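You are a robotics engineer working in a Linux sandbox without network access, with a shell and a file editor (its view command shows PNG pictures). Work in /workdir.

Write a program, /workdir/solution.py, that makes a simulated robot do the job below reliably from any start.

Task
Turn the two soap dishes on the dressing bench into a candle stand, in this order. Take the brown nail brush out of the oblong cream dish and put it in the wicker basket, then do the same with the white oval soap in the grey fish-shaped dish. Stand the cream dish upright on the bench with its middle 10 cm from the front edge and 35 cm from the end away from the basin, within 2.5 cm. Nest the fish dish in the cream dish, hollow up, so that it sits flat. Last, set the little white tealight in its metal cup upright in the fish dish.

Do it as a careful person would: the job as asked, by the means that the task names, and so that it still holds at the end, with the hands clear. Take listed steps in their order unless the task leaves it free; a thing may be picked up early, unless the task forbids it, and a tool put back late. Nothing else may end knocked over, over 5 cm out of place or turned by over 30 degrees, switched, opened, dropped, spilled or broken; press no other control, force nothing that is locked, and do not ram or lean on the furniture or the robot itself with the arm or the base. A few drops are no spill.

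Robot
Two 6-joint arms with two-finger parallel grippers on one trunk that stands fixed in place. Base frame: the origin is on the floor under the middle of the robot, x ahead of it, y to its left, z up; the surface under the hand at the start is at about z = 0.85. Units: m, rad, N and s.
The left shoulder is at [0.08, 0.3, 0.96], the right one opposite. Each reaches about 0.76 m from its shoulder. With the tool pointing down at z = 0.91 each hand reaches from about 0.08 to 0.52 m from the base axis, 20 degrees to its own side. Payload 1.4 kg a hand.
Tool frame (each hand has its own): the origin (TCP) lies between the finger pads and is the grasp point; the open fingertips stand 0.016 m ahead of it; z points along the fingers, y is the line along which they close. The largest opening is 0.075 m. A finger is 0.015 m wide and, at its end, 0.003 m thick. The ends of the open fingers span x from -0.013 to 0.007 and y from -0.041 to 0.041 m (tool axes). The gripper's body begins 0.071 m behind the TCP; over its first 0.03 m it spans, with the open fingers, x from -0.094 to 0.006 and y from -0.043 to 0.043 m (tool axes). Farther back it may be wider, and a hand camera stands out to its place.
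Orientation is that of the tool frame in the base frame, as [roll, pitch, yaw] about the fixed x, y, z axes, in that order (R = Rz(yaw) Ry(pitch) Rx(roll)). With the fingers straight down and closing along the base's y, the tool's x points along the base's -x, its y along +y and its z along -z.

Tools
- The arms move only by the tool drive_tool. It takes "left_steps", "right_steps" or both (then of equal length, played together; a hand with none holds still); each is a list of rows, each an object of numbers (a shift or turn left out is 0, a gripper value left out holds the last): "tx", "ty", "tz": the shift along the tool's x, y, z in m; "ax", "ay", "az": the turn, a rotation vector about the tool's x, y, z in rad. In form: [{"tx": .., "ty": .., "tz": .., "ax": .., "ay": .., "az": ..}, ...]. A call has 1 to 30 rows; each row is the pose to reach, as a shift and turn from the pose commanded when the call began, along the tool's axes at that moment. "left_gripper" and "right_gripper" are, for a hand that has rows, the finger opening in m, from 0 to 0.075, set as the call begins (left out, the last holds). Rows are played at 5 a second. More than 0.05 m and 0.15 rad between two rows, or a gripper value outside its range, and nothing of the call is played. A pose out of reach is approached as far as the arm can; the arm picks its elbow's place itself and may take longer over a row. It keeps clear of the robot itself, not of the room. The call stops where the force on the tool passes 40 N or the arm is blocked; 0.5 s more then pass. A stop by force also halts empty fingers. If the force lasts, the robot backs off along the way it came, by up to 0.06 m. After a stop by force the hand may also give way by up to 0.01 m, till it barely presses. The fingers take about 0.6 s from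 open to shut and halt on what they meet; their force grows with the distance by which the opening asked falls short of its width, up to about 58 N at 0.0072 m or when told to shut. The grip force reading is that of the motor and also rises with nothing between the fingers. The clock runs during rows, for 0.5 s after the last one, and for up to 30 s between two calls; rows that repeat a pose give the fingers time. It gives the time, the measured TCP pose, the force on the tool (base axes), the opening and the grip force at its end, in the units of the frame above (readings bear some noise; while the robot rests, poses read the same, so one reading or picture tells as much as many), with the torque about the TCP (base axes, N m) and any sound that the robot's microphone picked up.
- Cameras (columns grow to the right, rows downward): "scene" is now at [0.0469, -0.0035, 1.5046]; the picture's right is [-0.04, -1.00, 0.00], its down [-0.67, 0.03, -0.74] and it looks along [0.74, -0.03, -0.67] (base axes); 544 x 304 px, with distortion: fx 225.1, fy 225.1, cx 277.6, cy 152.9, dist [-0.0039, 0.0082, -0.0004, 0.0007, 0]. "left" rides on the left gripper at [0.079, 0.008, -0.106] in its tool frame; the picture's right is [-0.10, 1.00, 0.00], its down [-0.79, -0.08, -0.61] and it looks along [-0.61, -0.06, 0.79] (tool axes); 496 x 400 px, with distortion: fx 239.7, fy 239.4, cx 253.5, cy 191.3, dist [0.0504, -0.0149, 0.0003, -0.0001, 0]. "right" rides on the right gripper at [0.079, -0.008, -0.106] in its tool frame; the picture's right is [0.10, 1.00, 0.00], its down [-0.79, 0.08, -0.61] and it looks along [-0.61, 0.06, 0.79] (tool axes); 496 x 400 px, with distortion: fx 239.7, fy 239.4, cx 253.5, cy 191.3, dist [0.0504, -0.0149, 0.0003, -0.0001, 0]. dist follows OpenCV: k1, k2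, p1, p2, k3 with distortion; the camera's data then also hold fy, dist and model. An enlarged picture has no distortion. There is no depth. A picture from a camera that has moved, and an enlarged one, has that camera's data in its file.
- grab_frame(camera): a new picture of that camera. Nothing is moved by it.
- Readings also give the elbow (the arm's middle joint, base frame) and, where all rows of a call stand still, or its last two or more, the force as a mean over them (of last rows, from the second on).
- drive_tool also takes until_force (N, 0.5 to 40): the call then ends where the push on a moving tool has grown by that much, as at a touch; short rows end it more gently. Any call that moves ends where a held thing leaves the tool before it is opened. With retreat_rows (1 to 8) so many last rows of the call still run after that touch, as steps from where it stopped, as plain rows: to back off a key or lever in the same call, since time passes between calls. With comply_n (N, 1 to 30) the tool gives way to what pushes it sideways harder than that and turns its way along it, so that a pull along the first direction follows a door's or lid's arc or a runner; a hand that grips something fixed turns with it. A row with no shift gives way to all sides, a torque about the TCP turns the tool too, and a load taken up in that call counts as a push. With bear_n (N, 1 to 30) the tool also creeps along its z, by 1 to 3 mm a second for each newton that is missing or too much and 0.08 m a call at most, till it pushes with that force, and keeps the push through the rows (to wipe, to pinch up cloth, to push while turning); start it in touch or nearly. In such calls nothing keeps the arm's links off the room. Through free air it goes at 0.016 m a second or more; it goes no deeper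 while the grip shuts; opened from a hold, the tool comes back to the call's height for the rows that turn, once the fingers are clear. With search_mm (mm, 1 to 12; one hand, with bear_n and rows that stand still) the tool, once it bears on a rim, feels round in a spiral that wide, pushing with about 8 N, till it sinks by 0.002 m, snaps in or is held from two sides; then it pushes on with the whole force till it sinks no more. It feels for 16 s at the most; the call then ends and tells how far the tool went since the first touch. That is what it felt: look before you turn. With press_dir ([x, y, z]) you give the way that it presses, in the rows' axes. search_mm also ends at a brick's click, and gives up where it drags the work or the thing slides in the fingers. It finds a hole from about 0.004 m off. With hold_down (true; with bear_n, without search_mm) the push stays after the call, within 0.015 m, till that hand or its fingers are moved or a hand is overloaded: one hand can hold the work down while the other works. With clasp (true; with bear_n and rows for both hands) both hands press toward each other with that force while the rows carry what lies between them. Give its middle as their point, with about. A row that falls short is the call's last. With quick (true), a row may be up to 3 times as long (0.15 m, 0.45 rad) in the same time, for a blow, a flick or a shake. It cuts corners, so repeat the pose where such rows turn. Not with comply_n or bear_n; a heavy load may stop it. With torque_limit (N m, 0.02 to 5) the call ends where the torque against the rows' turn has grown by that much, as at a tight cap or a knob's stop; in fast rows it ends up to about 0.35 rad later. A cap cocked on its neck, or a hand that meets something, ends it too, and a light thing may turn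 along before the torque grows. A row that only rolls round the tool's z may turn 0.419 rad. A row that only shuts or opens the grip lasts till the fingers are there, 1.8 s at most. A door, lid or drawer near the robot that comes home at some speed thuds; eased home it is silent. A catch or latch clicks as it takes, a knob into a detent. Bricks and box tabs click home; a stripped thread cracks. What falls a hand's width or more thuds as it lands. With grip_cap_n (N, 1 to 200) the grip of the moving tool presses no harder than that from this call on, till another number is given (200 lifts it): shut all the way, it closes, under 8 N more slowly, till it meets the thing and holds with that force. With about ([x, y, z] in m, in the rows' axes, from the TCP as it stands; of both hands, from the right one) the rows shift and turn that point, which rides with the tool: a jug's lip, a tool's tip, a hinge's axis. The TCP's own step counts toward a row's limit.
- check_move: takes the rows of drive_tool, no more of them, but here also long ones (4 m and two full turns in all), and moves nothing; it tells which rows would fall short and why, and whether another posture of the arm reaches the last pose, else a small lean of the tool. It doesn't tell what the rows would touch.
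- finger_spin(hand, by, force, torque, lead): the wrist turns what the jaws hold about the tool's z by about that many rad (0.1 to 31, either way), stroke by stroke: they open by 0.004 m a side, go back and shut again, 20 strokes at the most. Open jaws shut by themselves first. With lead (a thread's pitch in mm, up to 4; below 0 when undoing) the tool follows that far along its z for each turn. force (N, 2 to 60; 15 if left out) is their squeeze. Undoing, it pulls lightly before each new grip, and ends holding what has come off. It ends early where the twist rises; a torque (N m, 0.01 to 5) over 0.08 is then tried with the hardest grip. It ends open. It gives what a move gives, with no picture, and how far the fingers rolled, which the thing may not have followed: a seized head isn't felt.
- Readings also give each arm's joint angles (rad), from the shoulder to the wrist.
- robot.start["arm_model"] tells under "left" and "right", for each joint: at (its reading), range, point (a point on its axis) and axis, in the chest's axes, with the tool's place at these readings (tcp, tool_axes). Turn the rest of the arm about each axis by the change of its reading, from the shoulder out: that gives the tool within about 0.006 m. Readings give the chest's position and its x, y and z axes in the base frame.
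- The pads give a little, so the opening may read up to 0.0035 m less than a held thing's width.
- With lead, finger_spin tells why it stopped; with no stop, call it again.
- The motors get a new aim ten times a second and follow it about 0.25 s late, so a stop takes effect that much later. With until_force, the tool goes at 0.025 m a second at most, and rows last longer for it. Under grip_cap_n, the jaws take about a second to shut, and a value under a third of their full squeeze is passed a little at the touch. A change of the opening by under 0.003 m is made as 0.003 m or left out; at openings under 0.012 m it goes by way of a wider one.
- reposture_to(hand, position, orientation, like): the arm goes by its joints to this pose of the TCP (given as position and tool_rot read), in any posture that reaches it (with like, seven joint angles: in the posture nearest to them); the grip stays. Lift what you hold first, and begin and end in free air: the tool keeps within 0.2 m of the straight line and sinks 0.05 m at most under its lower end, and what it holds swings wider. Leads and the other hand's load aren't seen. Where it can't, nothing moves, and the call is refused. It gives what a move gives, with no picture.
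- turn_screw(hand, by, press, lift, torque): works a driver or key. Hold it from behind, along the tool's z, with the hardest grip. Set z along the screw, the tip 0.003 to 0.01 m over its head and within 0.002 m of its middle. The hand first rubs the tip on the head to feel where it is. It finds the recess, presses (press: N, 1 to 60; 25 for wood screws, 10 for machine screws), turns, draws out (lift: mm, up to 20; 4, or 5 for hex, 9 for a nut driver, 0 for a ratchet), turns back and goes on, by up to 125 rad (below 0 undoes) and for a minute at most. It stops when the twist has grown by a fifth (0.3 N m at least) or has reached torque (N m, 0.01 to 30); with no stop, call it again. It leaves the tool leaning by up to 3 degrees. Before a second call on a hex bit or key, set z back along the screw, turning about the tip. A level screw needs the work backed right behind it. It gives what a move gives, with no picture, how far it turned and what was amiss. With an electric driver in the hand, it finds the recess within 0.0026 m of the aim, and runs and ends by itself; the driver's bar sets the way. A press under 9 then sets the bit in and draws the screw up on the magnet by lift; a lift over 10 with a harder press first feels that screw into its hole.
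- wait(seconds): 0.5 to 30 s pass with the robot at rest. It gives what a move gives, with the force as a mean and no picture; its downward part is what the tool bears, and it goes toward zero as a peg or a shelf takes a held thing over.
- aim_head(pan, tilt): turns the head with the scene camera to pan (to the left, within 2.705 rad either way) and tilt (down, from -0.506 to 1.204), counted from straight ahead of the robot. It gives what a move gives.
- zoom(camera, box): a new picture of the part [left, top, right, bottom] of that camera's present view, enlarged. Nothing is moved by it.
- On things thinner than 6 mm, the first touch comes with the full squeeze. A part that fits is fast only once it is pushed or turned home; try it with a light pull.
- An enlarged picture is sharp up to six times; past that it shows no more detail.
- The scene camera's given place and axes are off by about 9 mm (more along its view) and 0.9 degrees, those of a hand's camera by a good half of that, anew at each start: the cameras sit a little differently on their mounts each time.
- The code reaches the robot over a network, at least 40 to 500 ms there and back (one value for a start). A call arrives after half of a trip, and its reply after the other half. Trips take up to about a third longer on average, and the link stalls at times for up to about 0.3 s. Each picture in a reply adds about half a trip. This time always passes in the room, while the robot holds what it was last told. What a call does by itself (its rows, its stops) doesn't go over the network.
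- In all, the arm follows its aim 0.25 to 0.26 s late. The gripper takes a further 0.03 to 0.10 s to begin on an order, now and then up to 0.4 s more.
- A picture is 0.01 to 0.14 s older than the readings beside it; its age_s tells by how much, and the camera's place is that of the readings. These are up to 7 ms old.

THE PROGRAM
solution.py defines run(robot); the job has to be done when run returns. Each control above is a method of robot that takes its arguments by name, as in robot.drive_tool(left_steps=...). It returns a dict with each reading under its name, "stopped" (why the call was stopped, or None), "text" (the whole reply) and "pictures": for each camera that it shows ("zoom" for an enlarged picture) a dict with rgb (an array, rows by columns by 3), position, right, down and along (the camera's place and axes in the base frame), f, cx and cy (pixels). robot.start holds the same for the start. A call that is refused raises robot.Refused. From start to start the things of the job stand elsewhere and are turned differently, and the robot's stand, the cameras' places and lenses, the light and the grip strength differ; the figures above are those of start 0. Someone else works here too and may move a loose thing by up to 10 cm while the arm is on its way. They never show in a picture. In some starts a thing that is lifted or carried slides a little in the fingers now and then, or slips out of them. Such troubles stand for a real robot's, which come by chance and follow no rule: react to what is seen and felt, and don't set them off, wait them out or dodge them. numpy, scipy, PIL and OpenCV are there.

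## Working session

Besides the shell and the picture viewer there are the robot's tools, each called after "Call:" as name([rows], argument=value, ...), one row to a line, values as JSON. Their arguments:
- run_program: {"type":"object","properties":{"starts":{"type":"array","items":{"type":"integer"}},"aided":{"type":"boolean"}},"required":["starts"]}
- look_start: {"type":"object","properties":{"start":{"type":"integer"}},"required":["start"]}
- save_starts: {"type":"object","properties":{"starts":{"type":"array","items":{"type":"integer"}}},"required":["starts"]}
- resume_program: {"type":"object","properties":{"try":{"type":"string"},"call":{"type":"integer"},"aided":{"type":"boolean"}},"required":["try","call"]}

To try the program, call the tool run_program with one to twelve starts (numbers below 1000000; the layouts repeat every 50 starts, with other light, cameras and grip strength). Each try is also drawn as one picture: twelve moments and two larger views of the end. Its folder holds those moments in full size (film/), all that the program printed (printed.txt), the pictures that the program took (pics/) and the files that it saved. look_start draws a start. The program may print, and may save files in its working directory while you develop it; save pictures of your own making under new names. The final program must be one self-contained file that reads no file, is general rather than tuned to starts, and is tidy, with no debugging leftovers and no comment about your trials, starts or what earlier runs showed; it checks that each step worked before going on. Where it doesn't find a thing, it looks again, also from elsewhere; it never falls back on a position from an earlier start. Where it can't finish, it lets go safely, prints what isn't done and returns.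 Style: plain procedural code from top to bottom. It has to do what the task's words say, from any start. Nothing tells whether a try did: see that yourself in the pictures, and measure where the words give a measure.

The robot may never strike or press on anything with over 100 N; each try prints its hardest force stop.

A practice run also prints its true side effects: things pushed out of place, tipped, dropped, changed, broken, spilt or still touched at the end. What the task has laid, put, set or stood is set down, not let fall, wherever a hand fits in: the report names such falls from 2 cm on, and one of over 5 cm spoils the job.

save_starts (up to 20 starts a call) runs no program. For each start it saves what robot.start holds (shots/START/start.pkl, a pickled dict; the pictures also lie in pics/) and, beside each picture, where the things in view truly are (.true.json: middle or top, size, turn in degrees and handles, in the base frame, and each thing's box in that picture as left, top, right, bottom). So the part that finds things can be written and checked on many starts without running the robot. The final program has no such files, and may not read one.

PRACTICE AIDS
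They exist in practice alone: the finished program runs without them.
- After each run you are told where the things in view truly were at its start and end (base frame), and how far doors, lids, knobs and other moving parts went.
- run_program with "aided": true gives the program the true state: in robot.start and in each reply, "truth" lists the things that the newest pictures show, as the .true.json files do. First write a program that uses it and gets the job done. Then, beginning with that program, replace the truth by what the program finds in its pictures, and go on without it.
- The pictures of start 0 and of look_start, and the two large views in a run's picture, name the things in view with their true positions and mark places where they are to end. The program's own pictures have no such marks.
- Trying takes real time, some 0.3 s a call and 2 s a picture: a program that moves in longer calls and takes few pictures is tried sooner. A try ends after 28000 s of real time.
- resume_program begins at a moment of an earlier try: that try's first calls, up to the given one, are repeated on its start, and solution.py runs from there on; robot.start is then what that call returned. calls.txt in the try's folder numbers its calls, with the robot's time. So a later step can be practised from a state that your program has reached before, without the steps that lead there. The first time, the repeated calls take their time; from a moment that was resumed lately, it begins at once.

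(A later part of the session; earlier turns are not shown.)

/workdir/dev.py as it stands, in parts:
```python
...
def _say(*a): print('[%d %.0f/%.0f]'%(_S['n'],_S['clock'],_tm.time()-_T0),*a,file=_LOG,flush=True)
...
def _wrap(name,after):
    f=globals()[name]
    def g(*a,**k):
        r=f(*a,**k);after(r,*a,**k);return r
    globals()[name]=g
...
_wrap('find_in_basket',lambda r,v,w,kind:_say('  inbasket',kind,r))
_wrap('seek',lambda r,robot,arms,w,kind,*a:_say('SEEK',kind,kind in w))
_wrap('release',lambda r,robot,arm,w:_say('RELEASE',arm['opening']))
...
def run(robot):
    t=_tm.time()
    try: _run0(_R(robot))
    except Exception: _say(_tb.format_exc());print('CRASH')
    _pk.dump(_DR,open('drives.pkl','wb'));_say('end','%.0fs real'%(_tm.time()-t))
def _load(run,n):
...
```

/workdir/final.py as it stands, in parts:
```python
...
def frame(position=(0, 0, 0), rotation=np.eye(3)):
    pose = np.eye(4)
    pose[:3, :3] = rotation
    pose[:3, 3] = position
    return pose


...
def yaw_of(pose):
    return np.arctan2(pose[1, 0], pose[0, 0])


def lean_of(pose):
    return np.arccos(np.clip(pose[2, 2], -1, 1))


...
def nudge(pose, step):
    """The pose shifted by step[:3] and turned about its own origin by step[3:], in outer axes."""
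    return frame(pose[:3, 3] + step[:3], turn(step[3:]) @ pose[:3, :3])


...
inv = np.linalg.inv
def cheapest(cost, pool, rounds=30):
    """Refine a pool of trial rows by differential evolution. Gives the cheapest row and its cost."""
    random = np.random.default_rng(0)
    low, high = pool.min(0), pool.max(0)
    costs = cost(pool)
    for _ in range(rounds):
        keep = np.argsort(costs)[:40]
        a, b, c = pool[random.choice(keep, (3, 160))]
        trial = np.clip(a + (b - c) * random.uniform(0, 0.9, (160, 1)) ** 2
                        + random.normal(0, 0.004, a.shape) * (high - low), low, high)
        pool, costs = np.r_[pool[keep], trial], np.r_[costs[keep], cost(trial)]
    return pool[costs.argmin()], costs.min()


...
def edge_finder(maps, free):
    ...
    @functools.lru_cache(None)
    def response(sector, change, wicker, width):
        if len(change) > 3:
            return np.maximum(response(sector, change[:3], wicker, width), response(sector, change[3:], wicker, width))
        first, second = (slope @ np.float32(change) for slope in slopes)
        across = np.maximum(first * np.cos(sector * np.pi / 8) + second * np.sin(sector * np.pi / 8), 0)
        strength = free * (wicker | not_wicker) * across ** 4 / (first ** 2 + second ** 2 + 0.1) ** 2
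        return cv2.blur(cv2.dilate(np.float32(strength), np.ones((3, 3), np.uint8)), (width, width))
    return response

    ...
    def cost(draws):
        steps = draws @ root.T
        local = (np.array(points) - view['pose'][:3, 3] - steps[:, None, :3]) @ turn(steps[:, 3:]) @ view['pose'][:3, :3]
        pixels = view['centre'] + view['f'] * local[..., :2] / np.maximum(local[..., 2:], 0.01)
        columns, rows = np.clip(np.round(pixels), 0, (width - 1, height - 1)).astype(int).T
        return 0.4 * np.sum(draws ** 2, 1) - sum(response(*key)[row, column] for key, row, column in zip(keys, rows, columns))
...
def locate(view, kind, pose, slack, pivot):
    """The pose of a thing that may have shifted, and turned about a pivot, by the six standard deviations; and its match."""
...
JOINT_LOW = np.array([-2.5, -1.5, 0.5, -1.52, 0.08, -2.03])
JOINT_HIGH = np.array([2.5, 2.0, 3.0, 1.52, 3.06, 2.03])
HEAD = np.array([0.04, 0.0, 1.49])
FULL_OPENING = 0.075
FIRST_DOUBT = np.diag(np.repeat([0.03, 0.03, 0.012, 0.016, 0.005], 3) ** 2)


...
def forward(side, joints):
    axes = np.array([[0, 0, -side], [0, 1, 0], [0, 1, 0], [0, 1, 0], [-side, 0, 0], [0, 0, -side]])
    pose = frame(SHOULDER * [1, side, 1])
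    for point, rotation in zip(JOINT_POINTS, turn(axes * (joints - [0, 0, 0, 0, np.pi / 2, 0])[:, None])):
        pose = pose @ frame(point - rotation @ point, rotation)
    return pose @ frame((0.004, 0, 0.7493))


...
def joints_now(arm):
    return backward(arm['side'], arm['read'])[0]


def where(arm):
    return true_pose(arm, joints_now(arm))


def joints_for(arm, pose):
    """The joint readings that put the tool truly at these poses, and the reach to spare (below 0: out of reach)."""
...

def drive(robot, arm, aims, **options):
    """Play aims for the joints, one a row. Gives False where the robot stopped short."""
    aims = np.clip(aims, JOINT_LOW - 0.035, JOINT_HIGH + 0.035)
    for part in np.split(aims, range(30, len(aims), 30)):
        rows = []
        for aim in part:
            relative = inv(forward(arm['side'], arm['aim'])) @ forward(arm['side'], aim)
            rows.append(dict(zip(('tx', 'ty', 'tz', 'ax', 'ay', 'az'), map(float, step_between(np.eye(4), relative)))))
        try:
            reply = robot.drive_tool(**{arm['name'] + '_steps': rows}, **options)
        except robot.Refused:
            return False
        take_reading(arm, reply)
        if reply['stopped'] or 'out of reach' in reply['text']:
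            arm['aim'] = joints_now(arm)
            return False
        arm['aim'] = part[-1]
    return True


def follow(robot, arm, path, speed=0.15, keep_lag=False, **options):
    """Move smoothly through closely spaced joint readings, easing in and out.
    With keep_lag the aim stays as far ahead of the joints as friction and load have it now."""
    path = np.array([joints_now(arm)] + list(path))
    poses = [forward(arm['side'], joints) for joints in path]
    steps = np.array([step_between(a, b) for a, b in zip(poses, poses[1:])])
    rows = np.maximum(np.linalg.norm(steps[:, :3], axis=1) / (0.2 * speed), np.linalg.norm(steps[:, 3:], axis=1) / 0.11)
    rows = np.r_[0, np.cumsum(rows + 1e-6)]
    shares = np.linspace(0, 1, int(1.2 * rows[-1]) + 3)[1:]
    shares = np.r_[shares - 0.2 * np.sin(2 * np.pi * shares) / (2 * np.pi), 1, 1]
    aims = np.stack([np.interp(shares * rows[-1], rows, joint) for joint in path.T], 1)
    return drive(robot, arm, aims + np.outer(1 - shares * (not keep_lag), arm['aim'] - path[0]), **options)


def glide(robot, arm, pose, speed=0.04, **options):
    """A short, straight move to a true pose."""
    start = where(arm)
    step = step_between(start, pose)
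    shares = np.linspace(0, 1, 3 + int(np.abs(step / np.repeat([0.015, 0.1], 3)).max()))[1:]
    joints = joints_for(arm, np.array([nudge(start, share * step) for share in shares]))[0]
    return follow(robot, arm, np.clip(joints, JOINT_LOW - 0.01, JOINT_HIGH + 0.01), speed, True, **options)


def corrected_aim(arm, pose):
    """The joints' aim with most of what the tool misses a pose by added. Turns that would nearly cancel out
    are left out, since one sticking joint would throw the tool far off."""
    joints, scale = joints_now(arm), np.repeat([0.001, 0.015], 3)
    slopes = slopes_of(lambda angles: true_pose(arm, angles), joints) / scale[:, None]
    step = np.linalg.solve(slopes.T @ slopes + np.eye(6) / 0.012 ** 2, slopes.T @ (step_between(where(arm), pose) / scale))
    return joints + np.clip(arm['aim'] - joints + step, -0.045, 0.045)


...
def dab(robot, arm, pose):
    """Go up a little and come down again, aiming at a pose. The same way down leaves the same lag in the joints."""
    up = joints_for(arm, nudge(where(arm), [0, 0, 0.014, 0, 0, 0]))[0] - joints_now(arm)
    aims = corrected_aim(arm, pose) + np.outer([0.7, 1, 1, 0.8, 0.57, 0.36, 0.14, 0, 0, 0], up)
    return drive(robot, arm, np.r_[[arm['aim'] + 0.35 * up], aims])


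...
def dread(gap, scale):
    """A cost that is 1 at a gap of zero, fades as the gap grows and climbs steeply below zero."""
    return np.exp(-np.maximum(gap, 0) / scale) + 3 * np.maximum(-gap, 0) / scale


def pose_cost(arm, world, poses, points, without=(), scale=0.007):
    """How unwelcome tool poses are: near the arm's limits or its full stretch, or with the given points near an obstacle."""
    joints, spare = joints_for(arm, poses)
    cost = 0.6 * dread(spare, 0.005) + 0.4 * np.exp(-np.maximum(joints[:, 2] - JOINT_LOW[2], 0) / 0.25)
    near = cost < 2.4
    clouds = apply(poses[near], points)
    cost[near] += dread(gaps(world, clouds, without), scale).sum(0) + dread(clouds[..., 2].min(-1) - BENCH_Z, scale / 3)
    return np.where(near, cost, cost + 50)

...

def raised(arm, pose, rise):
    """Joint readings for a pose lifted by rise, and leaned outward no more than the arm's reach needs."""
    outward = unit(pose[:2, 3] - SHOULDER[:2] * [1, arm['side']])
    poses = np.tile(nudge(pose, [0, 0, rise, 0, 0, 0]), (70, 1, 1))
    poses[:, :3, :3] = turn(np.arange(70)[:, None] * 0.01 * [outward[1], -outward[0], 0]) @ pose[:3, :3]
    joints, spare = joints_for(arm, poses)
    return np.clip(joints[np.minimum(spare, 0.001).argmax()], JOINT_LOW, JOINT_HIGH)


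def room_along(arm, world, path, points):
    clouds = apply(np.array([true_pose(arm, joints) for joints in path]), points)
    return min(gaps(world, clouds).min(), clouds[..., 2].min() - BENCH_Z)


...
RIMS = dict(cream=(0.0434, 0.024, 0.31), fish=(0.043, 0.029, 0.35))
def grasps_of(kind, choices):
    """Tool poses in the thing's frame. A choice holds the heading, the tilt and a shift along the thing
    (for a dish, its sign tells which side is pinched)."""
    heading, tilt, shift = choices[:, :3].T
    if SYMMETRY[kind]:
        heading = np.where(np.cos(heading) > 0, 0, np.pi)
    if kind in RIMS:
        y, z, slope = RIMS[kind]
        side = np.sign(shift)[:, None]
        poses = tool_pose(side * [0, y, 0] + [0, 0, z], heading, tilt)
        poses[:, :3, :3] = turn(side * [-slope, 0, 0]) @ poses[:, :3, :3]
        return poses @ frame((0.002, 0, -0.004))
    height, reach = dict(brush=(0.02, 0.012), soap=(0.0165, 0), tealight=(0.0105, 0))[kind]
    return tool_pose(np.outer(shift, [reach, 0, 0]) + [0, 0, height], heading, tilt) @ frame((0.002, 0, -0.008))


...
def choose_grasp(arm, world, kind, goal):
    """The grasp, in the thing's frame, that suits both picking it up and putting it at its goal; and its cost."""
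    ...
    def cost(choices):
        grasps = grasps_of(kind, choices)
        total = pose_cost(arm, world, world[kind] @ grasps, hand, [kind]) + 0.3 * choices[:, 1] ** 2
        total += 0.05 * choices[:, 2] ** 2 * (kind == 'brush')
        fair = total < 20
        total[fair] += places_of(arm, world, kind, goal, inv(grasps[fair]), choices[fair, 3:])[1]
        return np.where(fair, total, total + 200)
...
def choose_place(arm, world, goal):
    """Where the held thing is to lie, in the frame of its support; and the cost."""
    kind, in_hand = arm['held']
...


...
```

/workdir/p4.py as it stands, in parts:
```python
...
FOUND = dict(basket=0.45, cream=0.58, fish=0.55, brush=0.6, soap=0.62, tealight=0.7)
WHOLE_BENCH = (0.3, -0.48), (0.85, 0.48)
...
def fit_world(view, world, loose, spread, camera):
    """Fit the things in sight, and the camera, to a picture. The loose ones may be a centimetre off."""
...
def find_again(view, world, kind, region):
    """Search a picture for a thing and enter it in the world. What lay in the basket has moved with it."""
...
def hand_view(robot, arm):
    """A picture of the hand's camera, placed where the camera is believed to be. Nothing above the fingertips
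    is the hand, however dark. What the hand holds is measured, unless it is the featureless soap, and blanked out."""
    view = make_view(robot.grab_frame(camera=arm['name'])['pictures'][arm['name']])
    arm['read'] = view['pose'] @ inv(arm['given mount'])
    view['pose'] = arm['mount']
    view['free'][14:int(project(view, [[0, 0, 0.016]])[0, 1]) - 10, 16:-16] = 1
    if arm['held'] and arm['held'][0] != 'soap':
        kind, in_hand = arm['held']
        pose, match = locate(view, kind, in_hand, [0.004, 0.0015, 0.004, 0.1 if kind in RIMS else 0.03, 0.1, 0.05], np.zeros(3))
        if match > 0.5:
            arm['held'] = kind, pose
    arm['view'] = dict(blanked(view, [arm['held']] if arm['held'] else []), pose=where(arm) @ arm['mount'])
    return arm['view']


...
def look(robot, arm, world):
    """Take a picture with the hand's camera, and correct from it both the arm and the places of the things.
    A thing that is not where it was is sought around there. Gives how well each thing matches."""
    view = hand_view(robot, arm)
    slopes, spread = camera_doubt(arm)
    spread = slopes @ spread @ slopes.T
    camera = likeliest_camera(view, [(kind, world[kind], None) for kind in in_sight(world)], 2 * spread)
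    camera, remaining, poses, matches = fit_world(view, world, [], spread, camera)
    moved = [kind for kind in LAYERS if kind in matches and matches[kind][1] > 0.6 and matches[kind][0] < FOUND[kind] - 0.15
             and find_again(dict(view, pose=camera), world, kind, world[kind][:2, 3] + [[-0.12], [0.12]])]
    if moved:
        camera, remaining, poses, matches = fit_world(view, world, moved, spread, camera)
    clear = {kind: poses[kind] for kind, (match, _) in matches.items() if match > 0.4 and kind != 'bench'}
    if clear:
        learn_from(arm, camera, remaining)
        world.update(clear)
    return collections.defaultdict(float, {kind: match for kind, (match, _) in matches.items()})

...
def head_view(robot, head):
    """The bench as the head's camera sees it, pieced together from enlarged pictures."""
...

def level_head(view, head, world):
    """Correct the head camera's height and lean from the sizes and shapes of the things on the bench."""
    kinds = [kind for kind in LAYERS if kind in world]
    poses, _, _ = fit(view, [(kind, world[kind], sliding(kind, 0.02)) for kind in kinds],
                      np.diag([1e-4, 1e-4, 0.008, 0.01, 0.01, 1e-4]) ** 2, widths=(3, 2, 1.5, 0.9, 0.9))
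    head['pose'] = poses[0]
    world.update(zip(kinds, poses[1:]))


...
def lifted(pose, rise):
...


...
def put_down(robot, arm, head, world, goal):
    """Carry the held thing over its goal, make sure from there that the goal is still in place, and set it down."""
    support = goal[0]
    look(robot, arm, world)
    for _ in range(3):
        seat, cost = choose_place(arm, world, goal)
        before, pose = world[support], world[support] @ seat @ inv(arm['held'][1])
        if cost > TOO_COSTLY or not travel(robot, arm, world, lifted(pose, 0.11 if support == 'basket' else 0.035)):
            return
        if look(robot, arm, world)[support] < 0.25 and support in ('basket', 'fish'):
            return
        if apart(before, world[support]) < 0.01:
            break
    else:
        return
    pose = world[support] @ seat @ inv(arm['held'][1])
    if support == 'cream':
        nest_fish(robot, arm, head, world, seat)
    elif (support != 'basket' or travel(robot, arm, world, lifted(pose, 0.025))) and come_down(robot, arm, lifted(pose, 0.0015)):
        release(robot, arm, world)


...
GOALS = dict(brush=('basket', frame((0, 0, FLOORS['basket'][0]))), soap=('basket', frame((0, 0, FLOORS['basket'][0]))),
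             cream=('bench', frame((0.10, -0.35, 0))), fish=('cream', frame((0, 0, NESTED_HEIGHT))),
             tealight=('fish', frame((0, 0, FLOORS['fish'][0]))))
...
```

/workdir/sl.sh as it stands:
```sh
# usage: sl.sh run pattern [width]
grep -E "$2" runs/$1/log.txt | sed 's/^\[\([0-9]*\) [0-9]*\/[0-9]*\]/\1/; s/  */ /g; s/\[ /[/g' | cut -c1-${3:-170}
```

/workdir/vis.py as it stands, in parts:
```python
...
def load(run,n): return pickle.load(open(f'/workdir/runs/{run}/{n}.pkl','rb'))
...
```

```bash
cd /workdir && awk -F'[][ ]' '($2>=185&&$2<=205)||($2>=343&&$2<=361)||($2>=402)' runs/021_start108/log.txt | sed 's/^\[\([0-9]*\) [0-9]*\/[0-9]*\]/\1/; s/  */ /g; s/\[ /[/g' | cut -c1-330; dmesg 2>/dev/null | tail -3; cat /sys/fs/cgroup/memory.events 2>/dev/null
```

```text
185 shut 0.037 11.7
185 PICK tealight True 0.037
187 look right tcp (521.1 -281.1 872.5 y-176 l149.6) corr [-0.4 0.4 1.3 0.1 0.2 0.1] bas 0.68/0
187 held 0.78 [0. -0.8 0.4 -0.7 1. 1.7] (526.7 -281.4 855.8 y-1 l3.3) tealight true [0.523, -0.282, 0.863] yaw 123.0 tilt 2 foot 0.854
190 look right tcp (502.0 50.5 922.9 y-101 l145.9) corr [1.4 -2. -2.5 0.1 0.2 -0.3] bas 0.74/1 ben 0.89/0 cre 0.77/1 fis 0.67/1
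190 held 0.83 [0.2 0.4 0.2 0.3 -2.7 -0.6] (504.0 56.8 906.4 y74 l3.6) tealight true [0.501, 0.059, 0.914] yaw -162.0 tilt 2 foot 0.905
194 down right True (499.7 54.5 886.9 y-100 l149.0) miss [-0.9 0.4 -1. -0.1 0.4 0. ] lag [-2. 0.2 -20.2] F [-4.1, -3.9, 3.1]
195 RELEASE 0.051
204 find cream False 0.00 
204 find fish True 0.75 (520.8 -47.9 850.0 y-36 l0.0)
204 find tealight True 0.71 (522.9 -42.7 854.0 y-0 l0.0)
205 watch 0.75 True was [0.1 -3.4 14. ] [0. 0. 1.5] now [2.7 -4.8 13.2] [0.7 -2.2 -1.8] true [5. -7. 13.] t6 y-3.0
205 survey bas(702.9 61.5 850.0 y90) ben(400.6 410.0 850.0 y0) bru(682.4 104.6 859.5 y-1) soa(695.2 5.0 858.0 y7) fis(511.3 -48.0 863.2 y-39 l2.3) tea(522.8 -42.7 854.0 y-0) cre(508.6 -43.2 850.0 y-38)
205 cre [0.506, -0.044, 0.862] y143.0 t0 | fis [0.502, -0.043, 0.877] y140.0 t6 | bru [0.679, 0.103, 0.871] y174.0 t0 | soa [0.705, -0.002, 0.875] y-168.0 t21 | tea [0.51, -0.044, 0.875] y161.0 t6
205 MOVE tealight right bench [0.1, -0.6500000000000001] 5.42
343 shut 0.037 12.6
343 PICK tealight True 0.037
345 look right tcp (487.0 -240.0 871.1 y-172 l149.2) corr [1. -0.1 0.6 -0. -0.2 -0. ] bas 0.64/1 ben 0.10/0
345 held 0.82 [0.5 -0.6 0.7 -0.4 0.6 1. ] (492.5 -239.8 853.9 y-54 l2.4) tealight true [0.489, -0.241, 0.862] yaw 109.0 tilt 2 foot 0.853
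348 look right tcp (502.8 54.4 922.7 y-106 l146.4) corr [-0.2 -1. -1.3 -0.1 0.7 -0.3] bas 0.68/1 ben 0.83/0 cre 0.81/1 fis 0.70/1
348 held 0.76 [-0.2 0.1 0.8 -0.2 -2.3 0.4] (505.4 60.8 905.3 y11 l3.0) tealight true [0.504, 0.062, 0.913] yaw 174.0 tilt 2 foot 0.904
350 down right True (501.6 56.4 887.6 y-103 l149.1) miss [-0.4 -0.7 -0.6 -0.2 0.3 0.1] lag [-0.9 0.8 -5.9] F [-5.2, -3.4, 0.2]
351 RELEASE 0.051
361 watch 0.77 True was [-0.5 -1.3 14. ] [0. 0. 2.6] now [0.3 -0.2 14.2] [3.3 0.1 -0.1] true [1. 0. 15.] t4 y1.0
361 survey bas(702.9 61.5 850.0 y90) ben(400.6 410.0 850.0 y0) bru(682.4 104.6 859.5 y-1) soa(695.2 5.0 858.0 y7) cre(504.1 62.1 850.0 y-2) fis(504.4 61.9 864.2 y-2 l3.3) tea(499.6 63.5 868.3 y14)
361 cre [0.501, 0.061, 0.862] y178.0 t0 | fis [0.491, 0.061, 0.88] y179.0 t4 | bru [0.679, 0.103, 0.871] y174.0 t0 | soa [0.705, -0.002, 0.875] y-168.0 t21 | tea [0.497, 0.063, 0.878] y172.0 t4
361 MOVE tealight left bench [0.1, -0.15000000000000002] 1.27
402 shut 0.0372 7.3
402 PICK tealight True 0.0372
404 look left tcp (494.8 258.7 877.7 y-83 l178.5) corr [-0.7 -1.5 -0.5 0.1 -0. 0. ] ben 0.63/0
404 held 0.73 [4.4 0. 2.6 0.3 -3.6 0.1] (494.6 256.5 856.6 y27 l4.3) tealight true [0.493, 0.263, 0.869] yaw -163.0 tilt 1 foot 0.86
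407 look left tcp (504.3 66.0 926.6 y-94 l178.4) corr [-0.3 0.8 0.2 -0.1 -0.3 -0. ] bas 0.57/1 ben 0.51/0 cre 0.69/1 fis 0.76/1
407 held 0.67 [-3. -0.9 -3.4 0.9 6.9 0.8] (505.4 66.1 908.9 y16 l5.0) tealight true [0.503, 0.068, 0.917] yaw -174.0 tilt 2 foot 0.908
409 down left True (503.1 59.2 886.7 y-92 l174.4) miss [1.1 -0. 0.3 -0. -0.4 0.5] lag [-7.3 2.5 -2.6] F [7.6, -2.5, 2.0]
410 RELEASE 0.0512
421 watch 0.74 True was [0.5 -1.2 14. ] [0. 0. 2.] now [1.3 -0.1 12.9] [5.3 -0.1 -0.4] true [0. 0. 15.] t6 y1.0
421 survey bas(702.9 61.4 850.0 y90) ben(400.6 410.0 850.0 y0) bru(682.4 104.6 859.5 y-1) soa(695.2 5.0 858.0 y7) cre(504.0 62.2 850.0 y-2) fis(505.2 62.1 862.9 y-2 l5.3) tea(507.3 60.0 867.7 y18)
421 cre [0.501, 0.061, 0.862] y178.0 t0 | fis [0.491, 0.06, 0.88] y179.0 t6 | bru [0.679, 0.103, 0.871] y174.0 t0 | soa [0.705, -0.002, 0.875] y-168.0 t21 | tea [0.504, 0.06, 0.877] y-171.0 t6
421 end 3272s real
```

```bash
cd /workdir && export OMP_NUM_THREADS=1 OPENBLAS_NUM_THREADS=1 && cat > t16.py <<'E'
import sys,pickle,numpy as np
from final import *
np.set_printoptions(linewidth=250,suppress=True,precision=1)
D=pickle.load(open('runs/%s/drives.pkl'%sys.argv[1],'rb'))
for d in D:
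    if int(sys.argv[2])<=d['n']<=int(sys.argv[3]):
        s=1 if d['name']=='left' else -1
        p=lambda q:forward(s,q)[:3,3]*1000
        print(d['n'],d['name'][0],len(d['cmd']),d['ok'],'cmd',p(d['cmd'][-1]),'got',p(d['q']),'q',np.degrees(d['q']),'lagq',np.degrees(d['cmd'][-1]-d['q']),'F',d['F'])
E
python3 t16.py 021_start108 188 200; echo; python3 t16.py 021_start108 347 355; echo;  python3 t16.py 021_start108 406 414; ls runs/021_start108/film; grep -E '^(19[3-9]|200) ' runs/021_start108/calls.txt
```

```text
188 r 21 True cmd [499.   49.3 941.3] got [501.1  46.8 944.9] q [ 34.1  56.8  31.4  65.   67.2 -36.8] lagq [ 0.2  0.3  0.2 -0.1 -0.3 -0.2] F [-5.8, -4.3, -1.7]
189 r 5 True cmd [498.6  49.2 916.7] got [500.6  47.5 922.3] q [ 34.2  59.   31.7  64.5  67.3 -37.2] lagq [ 0.2  0.4  0.3 -0.2 -0.2  0.1] F [3.9, 3.5, 2.3]
191 r 12 True cmd [481.7  43.2 864.5] got [490.6  46.5 886.5] q [ 35.   64.7  27.5  68.5  68.2 -37.6] lagq [ 0.3  1.5  1.6  0.3  0.1 -0.3] F [1.0, 0.8, 4.7]
192 r 5 True cmd [488.7  49.4 863.9] got [492.9  49.1 885.9] q [ 35.1  63.7  29.8  66.2  68.1 -37.9] lagq [ 0.4  1.5  1.6 -1.1  0.5 -0.3] F [-1.6, -2.3, 3.1]
193 r 3 True cmd [493.   52.8 864.5] got [495.9  52.2 885.7] q [ 35.2  63.6  30.3  64.8  68.2 -37.8] lagq [ 0.4  2.   0.6 -0.7  0.4 -0.4] F [-0.3, -0.5, 6.2]
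194 r 3 True cmd [494.7  53.4 865.3] got [496.7  53.2 885.5] q [ 35.2  64.5  28.6  65.6  68.3 -37.8] lagq [ 0.3  1.1  2.2 -1.8  0.5 -0.5] F [-4.1, -3.9, 3.1]
195 r 3 True cmd [494.7  53.4 865.3] got [500.3  54.7 885.5] q [ 35.3  64.2  29.4  64.1  68.6 -37.9] lagq [ 0.3  1.4  1.3 -0.3  0.2 -0.4] F [-2.7, -2.6, 4.2]
196 r 14 True cmd [456.5  26.  816.2] got [497.9  53.3 882.6] q [ 35.   67.2  23.9  68.2  67.8 -38.1] lagq [ 0.5  4.2  5.6  5.1  1.  -0.2] F [0.3, -1.3, 12.4]
197 r 6 True cmd [458.6  27.3 843.1] got [496.9  51.8 883.5] q [ 35.   62.4  33.2  62.7  67.8 -38.3] lagq [0.5 1.9 3.9 6.5 0.8 0. ] F [1.2, 0.3, 6.1]
199 r 35 True cmd [ 182.1 -453.9 1003.7] got [ 185.6 -455.3 1002.9] q [-51.2  -6.  105.1  80.9  89.8   0.1] lagq [-0.3 -0.6  0.3  0.4  0.2 -0.1] F [0.2, -1.3, -0.7]
200 r 3 True cmd [ 182.1 -453.9 1003.7] got [ 184.8 -455.7 1003. ] q [-51.5  -6.1 105.1  81.   89.8   0.1] lagq [-0.1 -0.5  0.3  0.3  0.2 -0.1] F [3.9, -2.2, 1.2]

347 r 5 True cmd [501.4  51.5 918.6] got [502.4  50.7 922.3] q [ 34.7  59.   31.8  63.   69.7 -31.4] lagq [ 0.1  0.4 -0.   0.  -0.2 -0.2] F [-0.9, -0.2, 0.6]
349 r 8 True cmd [498.3  52.8 891.4] got [499.4  52.5 897.8] q [ 35.3  63.2  28.5  65.3  70.  -34.2] lagq [ 0.2  0.3  0.8 -0.5  0.2 -0.5] F [-1.4, -1.4, 0.2]
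350 r 5 True cmd [499.1  54.  881.1] got [500.   53.2 887. ] q [ 35.5  62.6  32.   62.4  70.3 -34.7] lagq [ 0.2 -0.2  1.6 -1.2  0.3 -0.4] F [-5.2, -3.4, 0.2]
351 r 3 True cmd [499.1  54.  881.1] got [500.2  53.1 886.9] q [ 35.4  62.4  32.6  62.1  70.2 -34.9] lagq [ 0.3  0.1  1.1 -0.8  0.4 -0.2] F [-2.9, -2.4, -0.2]
352 r 8 True cmd [485.1  43.9 868.7] got [495.7  50.1 885.5] q [ 35.5  64.1  29.1  65.7  70.5 -35.1] lagq [ 0.2  1.6 -0.   2.4  0.1  0. ] F [-2.8, -1.8, 2.2]
353 r 6 True cmd [486.5  44.4 898.1] got [487.9  43.9 889.2] q [ 35.4  61.8  32.4  66.1  70.4 -35.1] lagq [ 0.2 -0.5 -1.1  1.2  0.1  0.1] F [3.9, 2.1, 0.1]
355 r 34 True cmd [ 182.1 -453.9 1003.7] got [ 187.  -455.2 1002.2] q [-51.1  -5.6 105.   80.9  89.6   0.1] lagq [-0.5 -0.9  0.5  0.4  0.4 -0.1] F [3.2, -2.5, 1.3]

406 l 5 True cmd [502.   60.5 925.3] got [501.7  61.2 928.1] q [ 23.3  52.3  41.1  84.5  88.8 109.1] lagq [ 0.   0.6 -0.5  0.2 -0.1  0.2] F [-0.3, 0.2, 0.2]
408 l 8 True cmd [501.4  52.9 894.7] got [507.5  50.6 897.3] q [ 26.   59.   34.7  86.5  94.3 113.7] lagq [ 0.2  0.4 -0.4  1.8  0.3  0.4] F [2.6, -0.8, -0.6]
409 l 5 True cmd [492.4  55.5 885.5] got [499.7  53.  888.1] q [ 26.4  57.2  40.1  84.4  94.8 114.7] lagq [ 0.2  0.7 -0.8  2.2  0.2 -0.1] F [7.6, -2.5, 2.0]
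410 l 3 True cmd [492.4  55.5 885.5] got [501.4  53.4 888.3] q [ 26.2  57.2  40.1  84.1  94.7 114.5] lagq [ 0.3  0.7 -0.7  2.5  0.3  0.1] F [0.0, -0.3, 0.9]
411 l 6 True cmd [499.   52.3 901.6] got [511.1  47.4 906.2] q [ 26.4  58.5  33.7  86.5  94.9 114.6] lagq [ 0.2  1.  -1.2  3.7  0.2 -0. ] F [6.3, -3.6, 1.8]
412 l 6 True cmd [504.   49.9 931.8] got [506.9  49.1 924.5] q [ 26.4  55.1  36.   86.3  94.9 114.6] lagq [ 0.1  0.  -1.8  2.   0.  -0. ] F [-0.6, 1.0, -0.9]
414 l 34 True cmd [ 184.3  454.8 1111.1] got [ 184.   455.5 1113.6] q [-52.4 -19.2  88.8  86.6  88.7  -0.7] lagq [ 0.1 -0.4  0.9 -0.5 -0.1 -0. ] F [2.9, 0.7, 2.7]
00_0s.png
01_36s.png
02_72s.png
03_107s.png
04_166s.png
05_222s.png
06_320s.png
07_400s.png
08_583s.png
09_722s.png
10_957s.png
11_1052s.png
193 467.7 s drive_tool
194 469.4 s drive_tool
195 471.4 s drive_tool
196 475.2 s drive_tool
197 477.6 s drive_tool
198 484.7 s drive_tool
199 487.3 s drive_tool
200 489.2 s drive_tool
```

```bash
cd /workdir && awk -F'[][ ]' '($2>=42&&$2<=73)' runs/021_start108/log.txt | sed 's/^\[\([0-9]*\) [0-9]*\/[0-9]*\]/\1/; s/  */ /g; s/\[ /[/g' | cut -c1-230; for r in 021_start101 021_start112 021_start105; do sh sl.sh $r 'basket|bas ' 200 | grep -E 'look' | grep -o 'bas [0-9./]*' | tr '\n' ' '; echo; done
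```

```text
42 survey bas(702.8 61.4 850.0 y90) cre(512.4 -78.8 850.0 y180) fis(511.9 200.1 850.0 y-0) soa(512.1 200.3 854.0 y-1) tea(532.0 -281.8 850.0 y0) ben(400.6 410.0 850.0 y0) bru(682.4 104.6 859.5 y-1)
42 cre [0.509, -0.08, 0.862] y180.0 t0 | fis [0.499, 0.2, 0.865] y180.0 t0 | bru [0.679, 0.103, 0.871] y174.0 t0 | soa [0.51, 0.2, 0.871] y-180.0 t0 | tea [0.528, -0.283, 0.858] y124.0 t0
42 inbasket brush True
42 MOVE soap left basket [0.0, 0.0] 2.94
45 look left tcp (525.4 202.1 960.6 y175 l157.8) corr [0.5 1.1 0.8 -0.1 -0.2 0.5] bas 0.72/1 cre 0.18/0 fis 0.67/1 soa 0.95/1
49 look left tcp (508.4 202.0 916.0 y180 l162.0) corr [-0.1 0.5 0.5 -0. -0.1 0. ] bas 0.68/1 fis 0.74/1 soa 0.97/0
51 down left True (508.0 201.0 877.5 y180 l162.6) miss [-0. 0.4 -0.5 0.1 0.1 0.1] lag [-2. -1.1 -6.8] F [1.0, -0.5, 1.8]
52 shut 0.0452 17.7
52 PICK soap True 0.0452
54 look left tcp (504.2 202.0 884.0 y180 l163.8) corr [0.4 -0.1 -1.3 -0. -0. -0.2] bas 0.74/0 fis 0.63/0
54 held 0.78 [0. 0. 0. 0. 0. 0.] (508.0 202.2 860.4 y-0 l1.3) soap true [0.507, 0.201, 0.881] yaw -180.0 tilt 1 foot 0.863
57 find tealight False 0.00 
57 look left tcp (712.8 37.8 1007.0 y78 l116.9) corr [-2.4 1.7 -3.2 -0.8 0.8 -0.7] tea 0.43/3
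57 held 0.78 [0. 0. 0. 0. 0. 0.] (730.5 27.6 994.4 y-86 l51.8) soap true [0.715, 0.031, 1.007] yaw 95.0 tilt 51 foot 0.967
57 PUT FAILED 0.0452
58 find tealight False 0.00 
58 look left tcp (712.8 37.7 1007.0 y78 l116.9) corr [-0. -0.1 -0. 0. 0. -0. ] tea 0.39/0
58 held 0.78 [0. 0. 0. 0. 0. 0.] (730.4 27.5 994.4 y-86 l51.8) soap true [0.715, 0.031, 1.007] yaw 95.0 tilt 51 foot 0.967
61 look left tcp (493.6 318.2 907.3 y175 l162.9) corr [-1.6 -2.7 -1.3 0.4 -0.1 -0. ] bas 0.75/0 fis 0.68/1
61 held 0.78 [0. 0. 0. 0. 0. 0.] (497.8 317.9 883.8 y-5 l0.5) soap true [0.497, 0.317, 0.905] yaw 175.0 tilt 0 foot 0.889
63 down left True (496.6 320.8 875.0 y175 l162.6) miss [-0.9 -0.4 -0.8 0.2 0.2 -0. ] lag [0.6 0.4 -2.3] F [-2.9, 0.2, 0.5]
64 RELEASE 0.0592
73 survey bas(702.9 61.5 850.0 y90) cre(512.4 -78.8 850.0 y180) fis(511.9 200.3 850.0 y-0) tea(532.0 -281.7 850.0 y0) ben(400.6 410.0 850.0 y0) bru(682.4 104.6 859.5 y-1) soa(498.9 318.2 850.0 y-4)
73 cre [0.509, -0.08, 0.862] y180.0 t0 | fis [0.499, 0.2, 0.865] y-180.0 t0 | bru [0.679, 0.103, 0.871] y174.0 t0 | soa [0.498, 0.319, 0.867] y175.0 t0 | tea [0.528, -0.283, 0.858] y124.0 t0
73 MOVE soap left basket [0.0, 0.0] 1.52
bas 0.69/0 bas 0.60/3 bas 0.62/3 bas 0.75/1 bas 0.70/1 bas 0.70/0 bas 0.71/0 bas 0.37/0 bas 0.68/1 bas 0.68/0 bas 0.55/0 bas 0.66/1 bas 0.60/0 bas 0.74/0 bas 0.75/0 bas 0.72/1 bas 0.74/1 bas 0.73/0 bas 0.61/0 bas 0.68/1 bas 0.68/0 bas 0.68/0 bas 0.69/0 bas 0.71/1 bas 0.60/0 bas 0.37/0 bas 0.59/0 
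bas 0.69/1 bas 0.63/1 bas 0.57/1 bas 0.70/1 bas 0.70/1 bas 0.66/1 bas 0.66/1 bas 0.76/0 bas 0.71/1 bas 0.75/1 bas 0.75/1 bas 0.69/1 bas 0.51/0 bas 0.75/0 bas 0.79/0 bas 0.59/1 bas 0.69/0 bas 0.67/1 bas 0.68/0 bas 0.68/0 bas 0.65/1 bas 0.65/0 bas 0.49/0 bas 0.50/0 bas 0.65/0 bas 0.72/0 
bas 0.65/1 bas 0.67/1 bas 0.72/1 bas 0.55/2 bas 0.67/1 bas 0.38/0 bas 0.15/0 bas 0.62/2 bas 0.70/1 bas 0.76/0 bas 0.71/0 bas 0.66/1 bas 0.72/1 bas 0.58/1 bas 0.70/0 bas 0.58/0 bas 0.62/0 bas 0.60/0 bas 0.60/0 bas 0.63/0 
```

```bash
cd /workdir && export OMP_NUM_THREADS=1 OPENBLAS_NUM_THREADS=1 && python3 - <<'E'
def sub(f,*pairs):
    s=open(f).read()
    for a,b in pairs:
        assert s.count(a)==1,(f,a,s.count(a))
        s=s.replace(a,b)
    open(f,'w').write(s)
sub('p1.py',("    costs = cost(pool)\n","    costs = np.concatenate([cost(part) for part in np.split(pool, range(500, len(pool), 500))])\n"),
("""    def response(sector, change, wicker, width):
        if len(change) > 3:
            return np.maximum(response(sector, change[:3], wicker, width), response(sector, change[3:], wicker, width))
        first, second = (slope @ np.float32(change) for slope in slopes)
        across = np.maximum(first * np.cos(sector * np.pi / 8) + second * np.sin(sector * np.pi / 8), 0)
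        strength = free * (wicker | not_wicker) * across ** 4 / (first ** 2 + second ** 2 + 0.1) ** 2
        return cv2.blur(cv2.dilate(np.float32(strength), np.ones((3, 3), np.uint8)), (width, width))
""","""    def response(sector, changes, wicker, width):
        found = []
        for change in {changes[:3], changes[3:]}:
            first, second = (slope @ np.float32(change) for slope in slopes)
            across = np.maximum(first * np.cos(sector * np.pi / 8) + second * np.sin(sector * np.pi / 8), 0)
            strength = free * (wicker | not_wicker) * across ** 4 / (first ** 2 + second ** 2 + 0.1) ** 2
            found.append(cv2.blur(cv2.dilate(np.float32(strength), np.ones((3, 3), np.uint8)), (width, width)))
        return np.max(found, 0)
"""))
s=open('p3.py').read()
i=s.index('def raised(');j=s.index('def room_along')
raised=s[i:j];s=s[:i]+s[j:];open('p3.py','w').write(s)
sub('p2.py',("def drive(robot",raised+"def drive(robot"),
("""    joints = joints_for(arm, np.array([nudge(start, share * step) for share in shares]))[0]
    return follow(robot, arm, np.clip(joints, JOINT_LOW - 0.01, JOINT_HIGH + 0.01), speed, True, **options)""",
"""    return follow(robot, arm, [raised(arm, nudge(start, share * step), 0) for share in shares], speed, True, **options)"""),
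("up = joints_for(arm, nudge(where(arm), [0, 0, 0.014, 0, 0, 0]))[0] - joints_now(arm)","up = raised(arm, where(arm), 0.014) - joints_now(arm)"),
("aims + np.outer(1 - shares * (not keep_lag), arm['aim'] - path[0])","aims + np.outer(1 - shares * (not keep_lag), lag)"),
("    aims = np.stack([np.interp(","    lag = np.clip(arm['aim'] - path[0], -MOST_LAG, MOST_LAG)\n    aims = np.stack([np.interp("),
("step, -0.045, 0.045)","step, -MOST_LAG, MOST_LAG)"),
("FULL_OPENING = 0.075\n","FULL_OPENING = 0.075\nMOST_LAG = 0.045\n"))
sub('p3.py',("""    cost = 0.6 * dread(spare, 0.005) + 0.4 * np.exp(-np.maximum(joints[:, 2] - JOINT_LOW[2], 0) / 0.25)
""","""    cost = 0.6 * dread(spare, 0.005) + 0.4 * np.exp(-np.maximum(joints[:, 2] - JOINT_LOW[2], 0) / 0.25)
    cost += 0.5 * np.exp(-np.maximum(joints_for(arm, frame((0, 0, 0.02)) @ poses)[1], 0) / 0.008)
"""),("near = cost < 2.4","near = cost < 2.9"),("tealight=(0.0105, 0)","tealight=(0.013, 0)"))
sub('p4.py',("""        pose, match = locate(view, kind, in_hand, [0.004, 0.0015, 0.004, 0.1 if kind in RIMS else 0.03, 0.1, 0.05], np.zeros(3))
""","""        turns = dict(brush=[0.03, 0.1, 0.05], tealight=[0.01, 0.02, 0.01]).get(kind, [0.1, 0.1, 0.05])
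        pose, match = locate(view, kind, in_hand, [0.004, 0.0015, 0.004] + turns, np.zeros(3))
"""),
("if match > 0.4 and kind != 'bench'}","if kind != 'bench' and match > max(FOUND[kind] - 0.15, 0.4)}"),
("def level_head(",'''def shows_to_head(robot, head, world, kind):
    """Whether the head's camera shows a thing, where it was or elsewhere."""
    view = head_view(robot, head)
    return fit_world(view, world, [], None, view['pose'])[3][kind][0] > FOUND[kind] - 0.1 or find_again(view, world, kind, WHOLE_BENCH)


def level_head('''),
("if look(robot, arm, world)[support] < 0.25 and support in ('basket', 'fish'):","if look(robot, arm, world)[support] < 0.3 and support in ('basket', 'fish') and not shows_to_head(robot, head, world, support):"),
("lifted(pose, 0.0015))","lifted(pose, 0.002))"))
sub('dev.py',("_wrap('seek',","_wrap('shows_to_head',lambda r,*a:_say('  HEADCHECK',r,_S['fit']))\n_wrap('seek',"),("_say('end','%.0fs real'%(_tm.time()-t))","_say('end','%.0fs real'%(_tm.time()-t),'cpu %.0f'%_tm.process_time(),'MB',__import__('resource').getrusage(0).ru_maxrss//1000)"))
E
sh mk.sh; cat > t17.py <<'E'
import sys,pickle,time,resource
from final import *
np.set_printoptions(linewidth=250,suppress=True,precision=1)
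for run,n,kind in (('021_start108',176,'tealight'),('021_start101',171,'tealight'),('021_start112',163,'tealight'),('021_start108',42,'soap'),('021_start108',9,'brush'),('021_start108',132,'fish'),('021_start108',106,'cream')):
    s=pickle.load(open('runs/%s/s%03d.pkl'%(run,n),'rb'));w=s['world']
    for arm in s['arms']:
        t=time.time();g,c=choose_grasp(arm,w,kind,GOALS[kind]);t=time.time()-t
        if c>20: continue
        a=dict(arm,held=(kind,inv(g)));seat,c2=choose_place(a,w,GOALS[kind]);P=w[GOALS[kind][0]]@seat@g;G=w[kind]@g
        print(run,kind,arm['name'],'%.2f %.2f t%.1f'%(c,c2,t),'pick',np.degrees(joints_for(arm,G)[0]),'tilt %.0f'%(180-np.degrees(lean_of(G))),'place',np.degrees(joints_for(arm,P)[0]),'tilt %.0f yaw %.0f'%(180-np.degrees(lean_of(P)),np.degrees(yaw_of(P))))
print(resource.getrusage(0).ru_maxrss//1000)
E
python3 t17.py
```

```text
021_start108 tealight right 0.97 0.47 t1.3 pick [  2.1  24.9 106.1  12.5  90.4   3.8] tilt 38 place [ 32.7  53.9  51.5  47.8  61.  -37.3] tilt 39 yaw -100
021_start101 tealight left 2.45 0.84 t1.0 pick [41.4 71.  32.8 24.1 89.2  7.1] tilt 54 place [  8.9  43.7  73.8  53.9  36.6 -70.5] tilt 54 yaw 90
021_start101 tealight right 1.20 0.66 t1.2 pick [13.8 33.5 95.3  8.4 86.6  2.1] tilt 43 place [ 37.   56.1  49.5  38.3  62.7 -26.9] tilt 43 yaw -103
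021_start112 tealight right 0.72 0.30 t1.1 pick [-2.7 43.4 72.1 33.3 88.5  1.7] tilt 29 place [ 31.2  50.2  54.1  52.8  68.8 -40.7] tilt 28 yaw -101
021_start108 soap left 3.01 1.09 t1.3 pick [13.  36.8 78.3 46.8 93.5 12.4] tilt 17 place [ 22.5  64.3  44.9  11.8  78.8 -51.4] tilt 58 yaw 82Traceback (most recent call last):
  File "/workdir/t17.py", line 7, in <module>
    t=time.time();g,c=choose_grasp(arm,w,kind,GOALS[kind]);t=time.time()-t
                      ~~~~~~~~~~~~^^^^^^^^^^^^^^^^^^^^^^^^
  File "/workdir/final.py", line 806, in choose_grasp
    choice, least = cheapest(cost, scatter([(-np.pi, np.pi), (-0.5, 1.1), (-1, 1)] + place_ranges(goal), 12000), 60)
                    ~~~~~~~~^^^^^^^^^^^^^^^^^^^^^^^^^^^^^^^^^^^^^^^^^^^^^^^^^^^^^^^^^^^^^^^^^^^^^^^^^^^^^^^^^^^^^^^^
  File "/workdir/final.py", line 65, in cheapest
    costs = np.concatenate([cost(part) for part in np.split(pool, range(500, len(pool), 500))])
                            ~~~~^^^^^^
  File "/workdir/final.py", line 801, in cost
    total = pose_cost(arm, world, world[kind] @ grasps, hand, [kind]) + 0.3 * choices[:, 1] ** 2
            ~~~~~~~~~^^^^^^^^^^^^^^^^^^^^^^^^^^^^^^^^^^^^^^^^^^^^^^^^
  File "/workdir/final.py", line 711, in pose_cost
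    cost[near] += dread(gaps(world, clouds, without), scale).sum(0) + dread(clouds[..., 2].min(-1) - BENCH_Z, scale / 3)
                        ~~~~^^^^^^^^^^^^^^^^^^^^^^^^
  File "/workdir/final.py", line 681, in gaps
    places = dict(world, warmer=world['bench'] @ frame((0.29, 0.37, 0)))
                                ~~~~~^^^^^^^^^
KeyError: 'bench'
```

```bash
cd /workdir && export OMP_NUM_THREADS=1 OPENBLAS_NUM_THREADS=1 && sed -i "s/('021_start108',9,'brush'),//" t17.py && python3 t17.py | tail -5; rm -rf runs/00[1-9]*/pics runs/01[0-6]*/pics
```

```text
021_start108 fish left 0.53 0.49 t0.9 pick [-0.3 35.8 81.2 45.1 70.2  5.1] tilt 25 place [17.7 36.2 77.4 43.4 75.8 22.8] tilt 25 yaw -175
021_start108 fish right 0.88 0.50 t0.7 pick [ 48.   57.2  54.3  24.4 112.6  49.9] tilt 51 place [ 37.1  30.9  97.4   5.  104.8  42.2] tilt 51 yaw 159
021_start108 cream left 0.31 0.12 t0.7 pick [34.8 46.3 66.2 34.8 90.5 38.5] tilt 31 place [20.3 28.9 95.  24.  84.2 27.8] tilt 31 yaw -170
021_start108 cream right 0.24 0.11 t0.7 pick [16.2 35.6 83.9 35.2 80.1 22.1] tilt 27 place [32.3 46.6 65.4 41.  87.6 37.3] tilt 27 yaw 172
90
```

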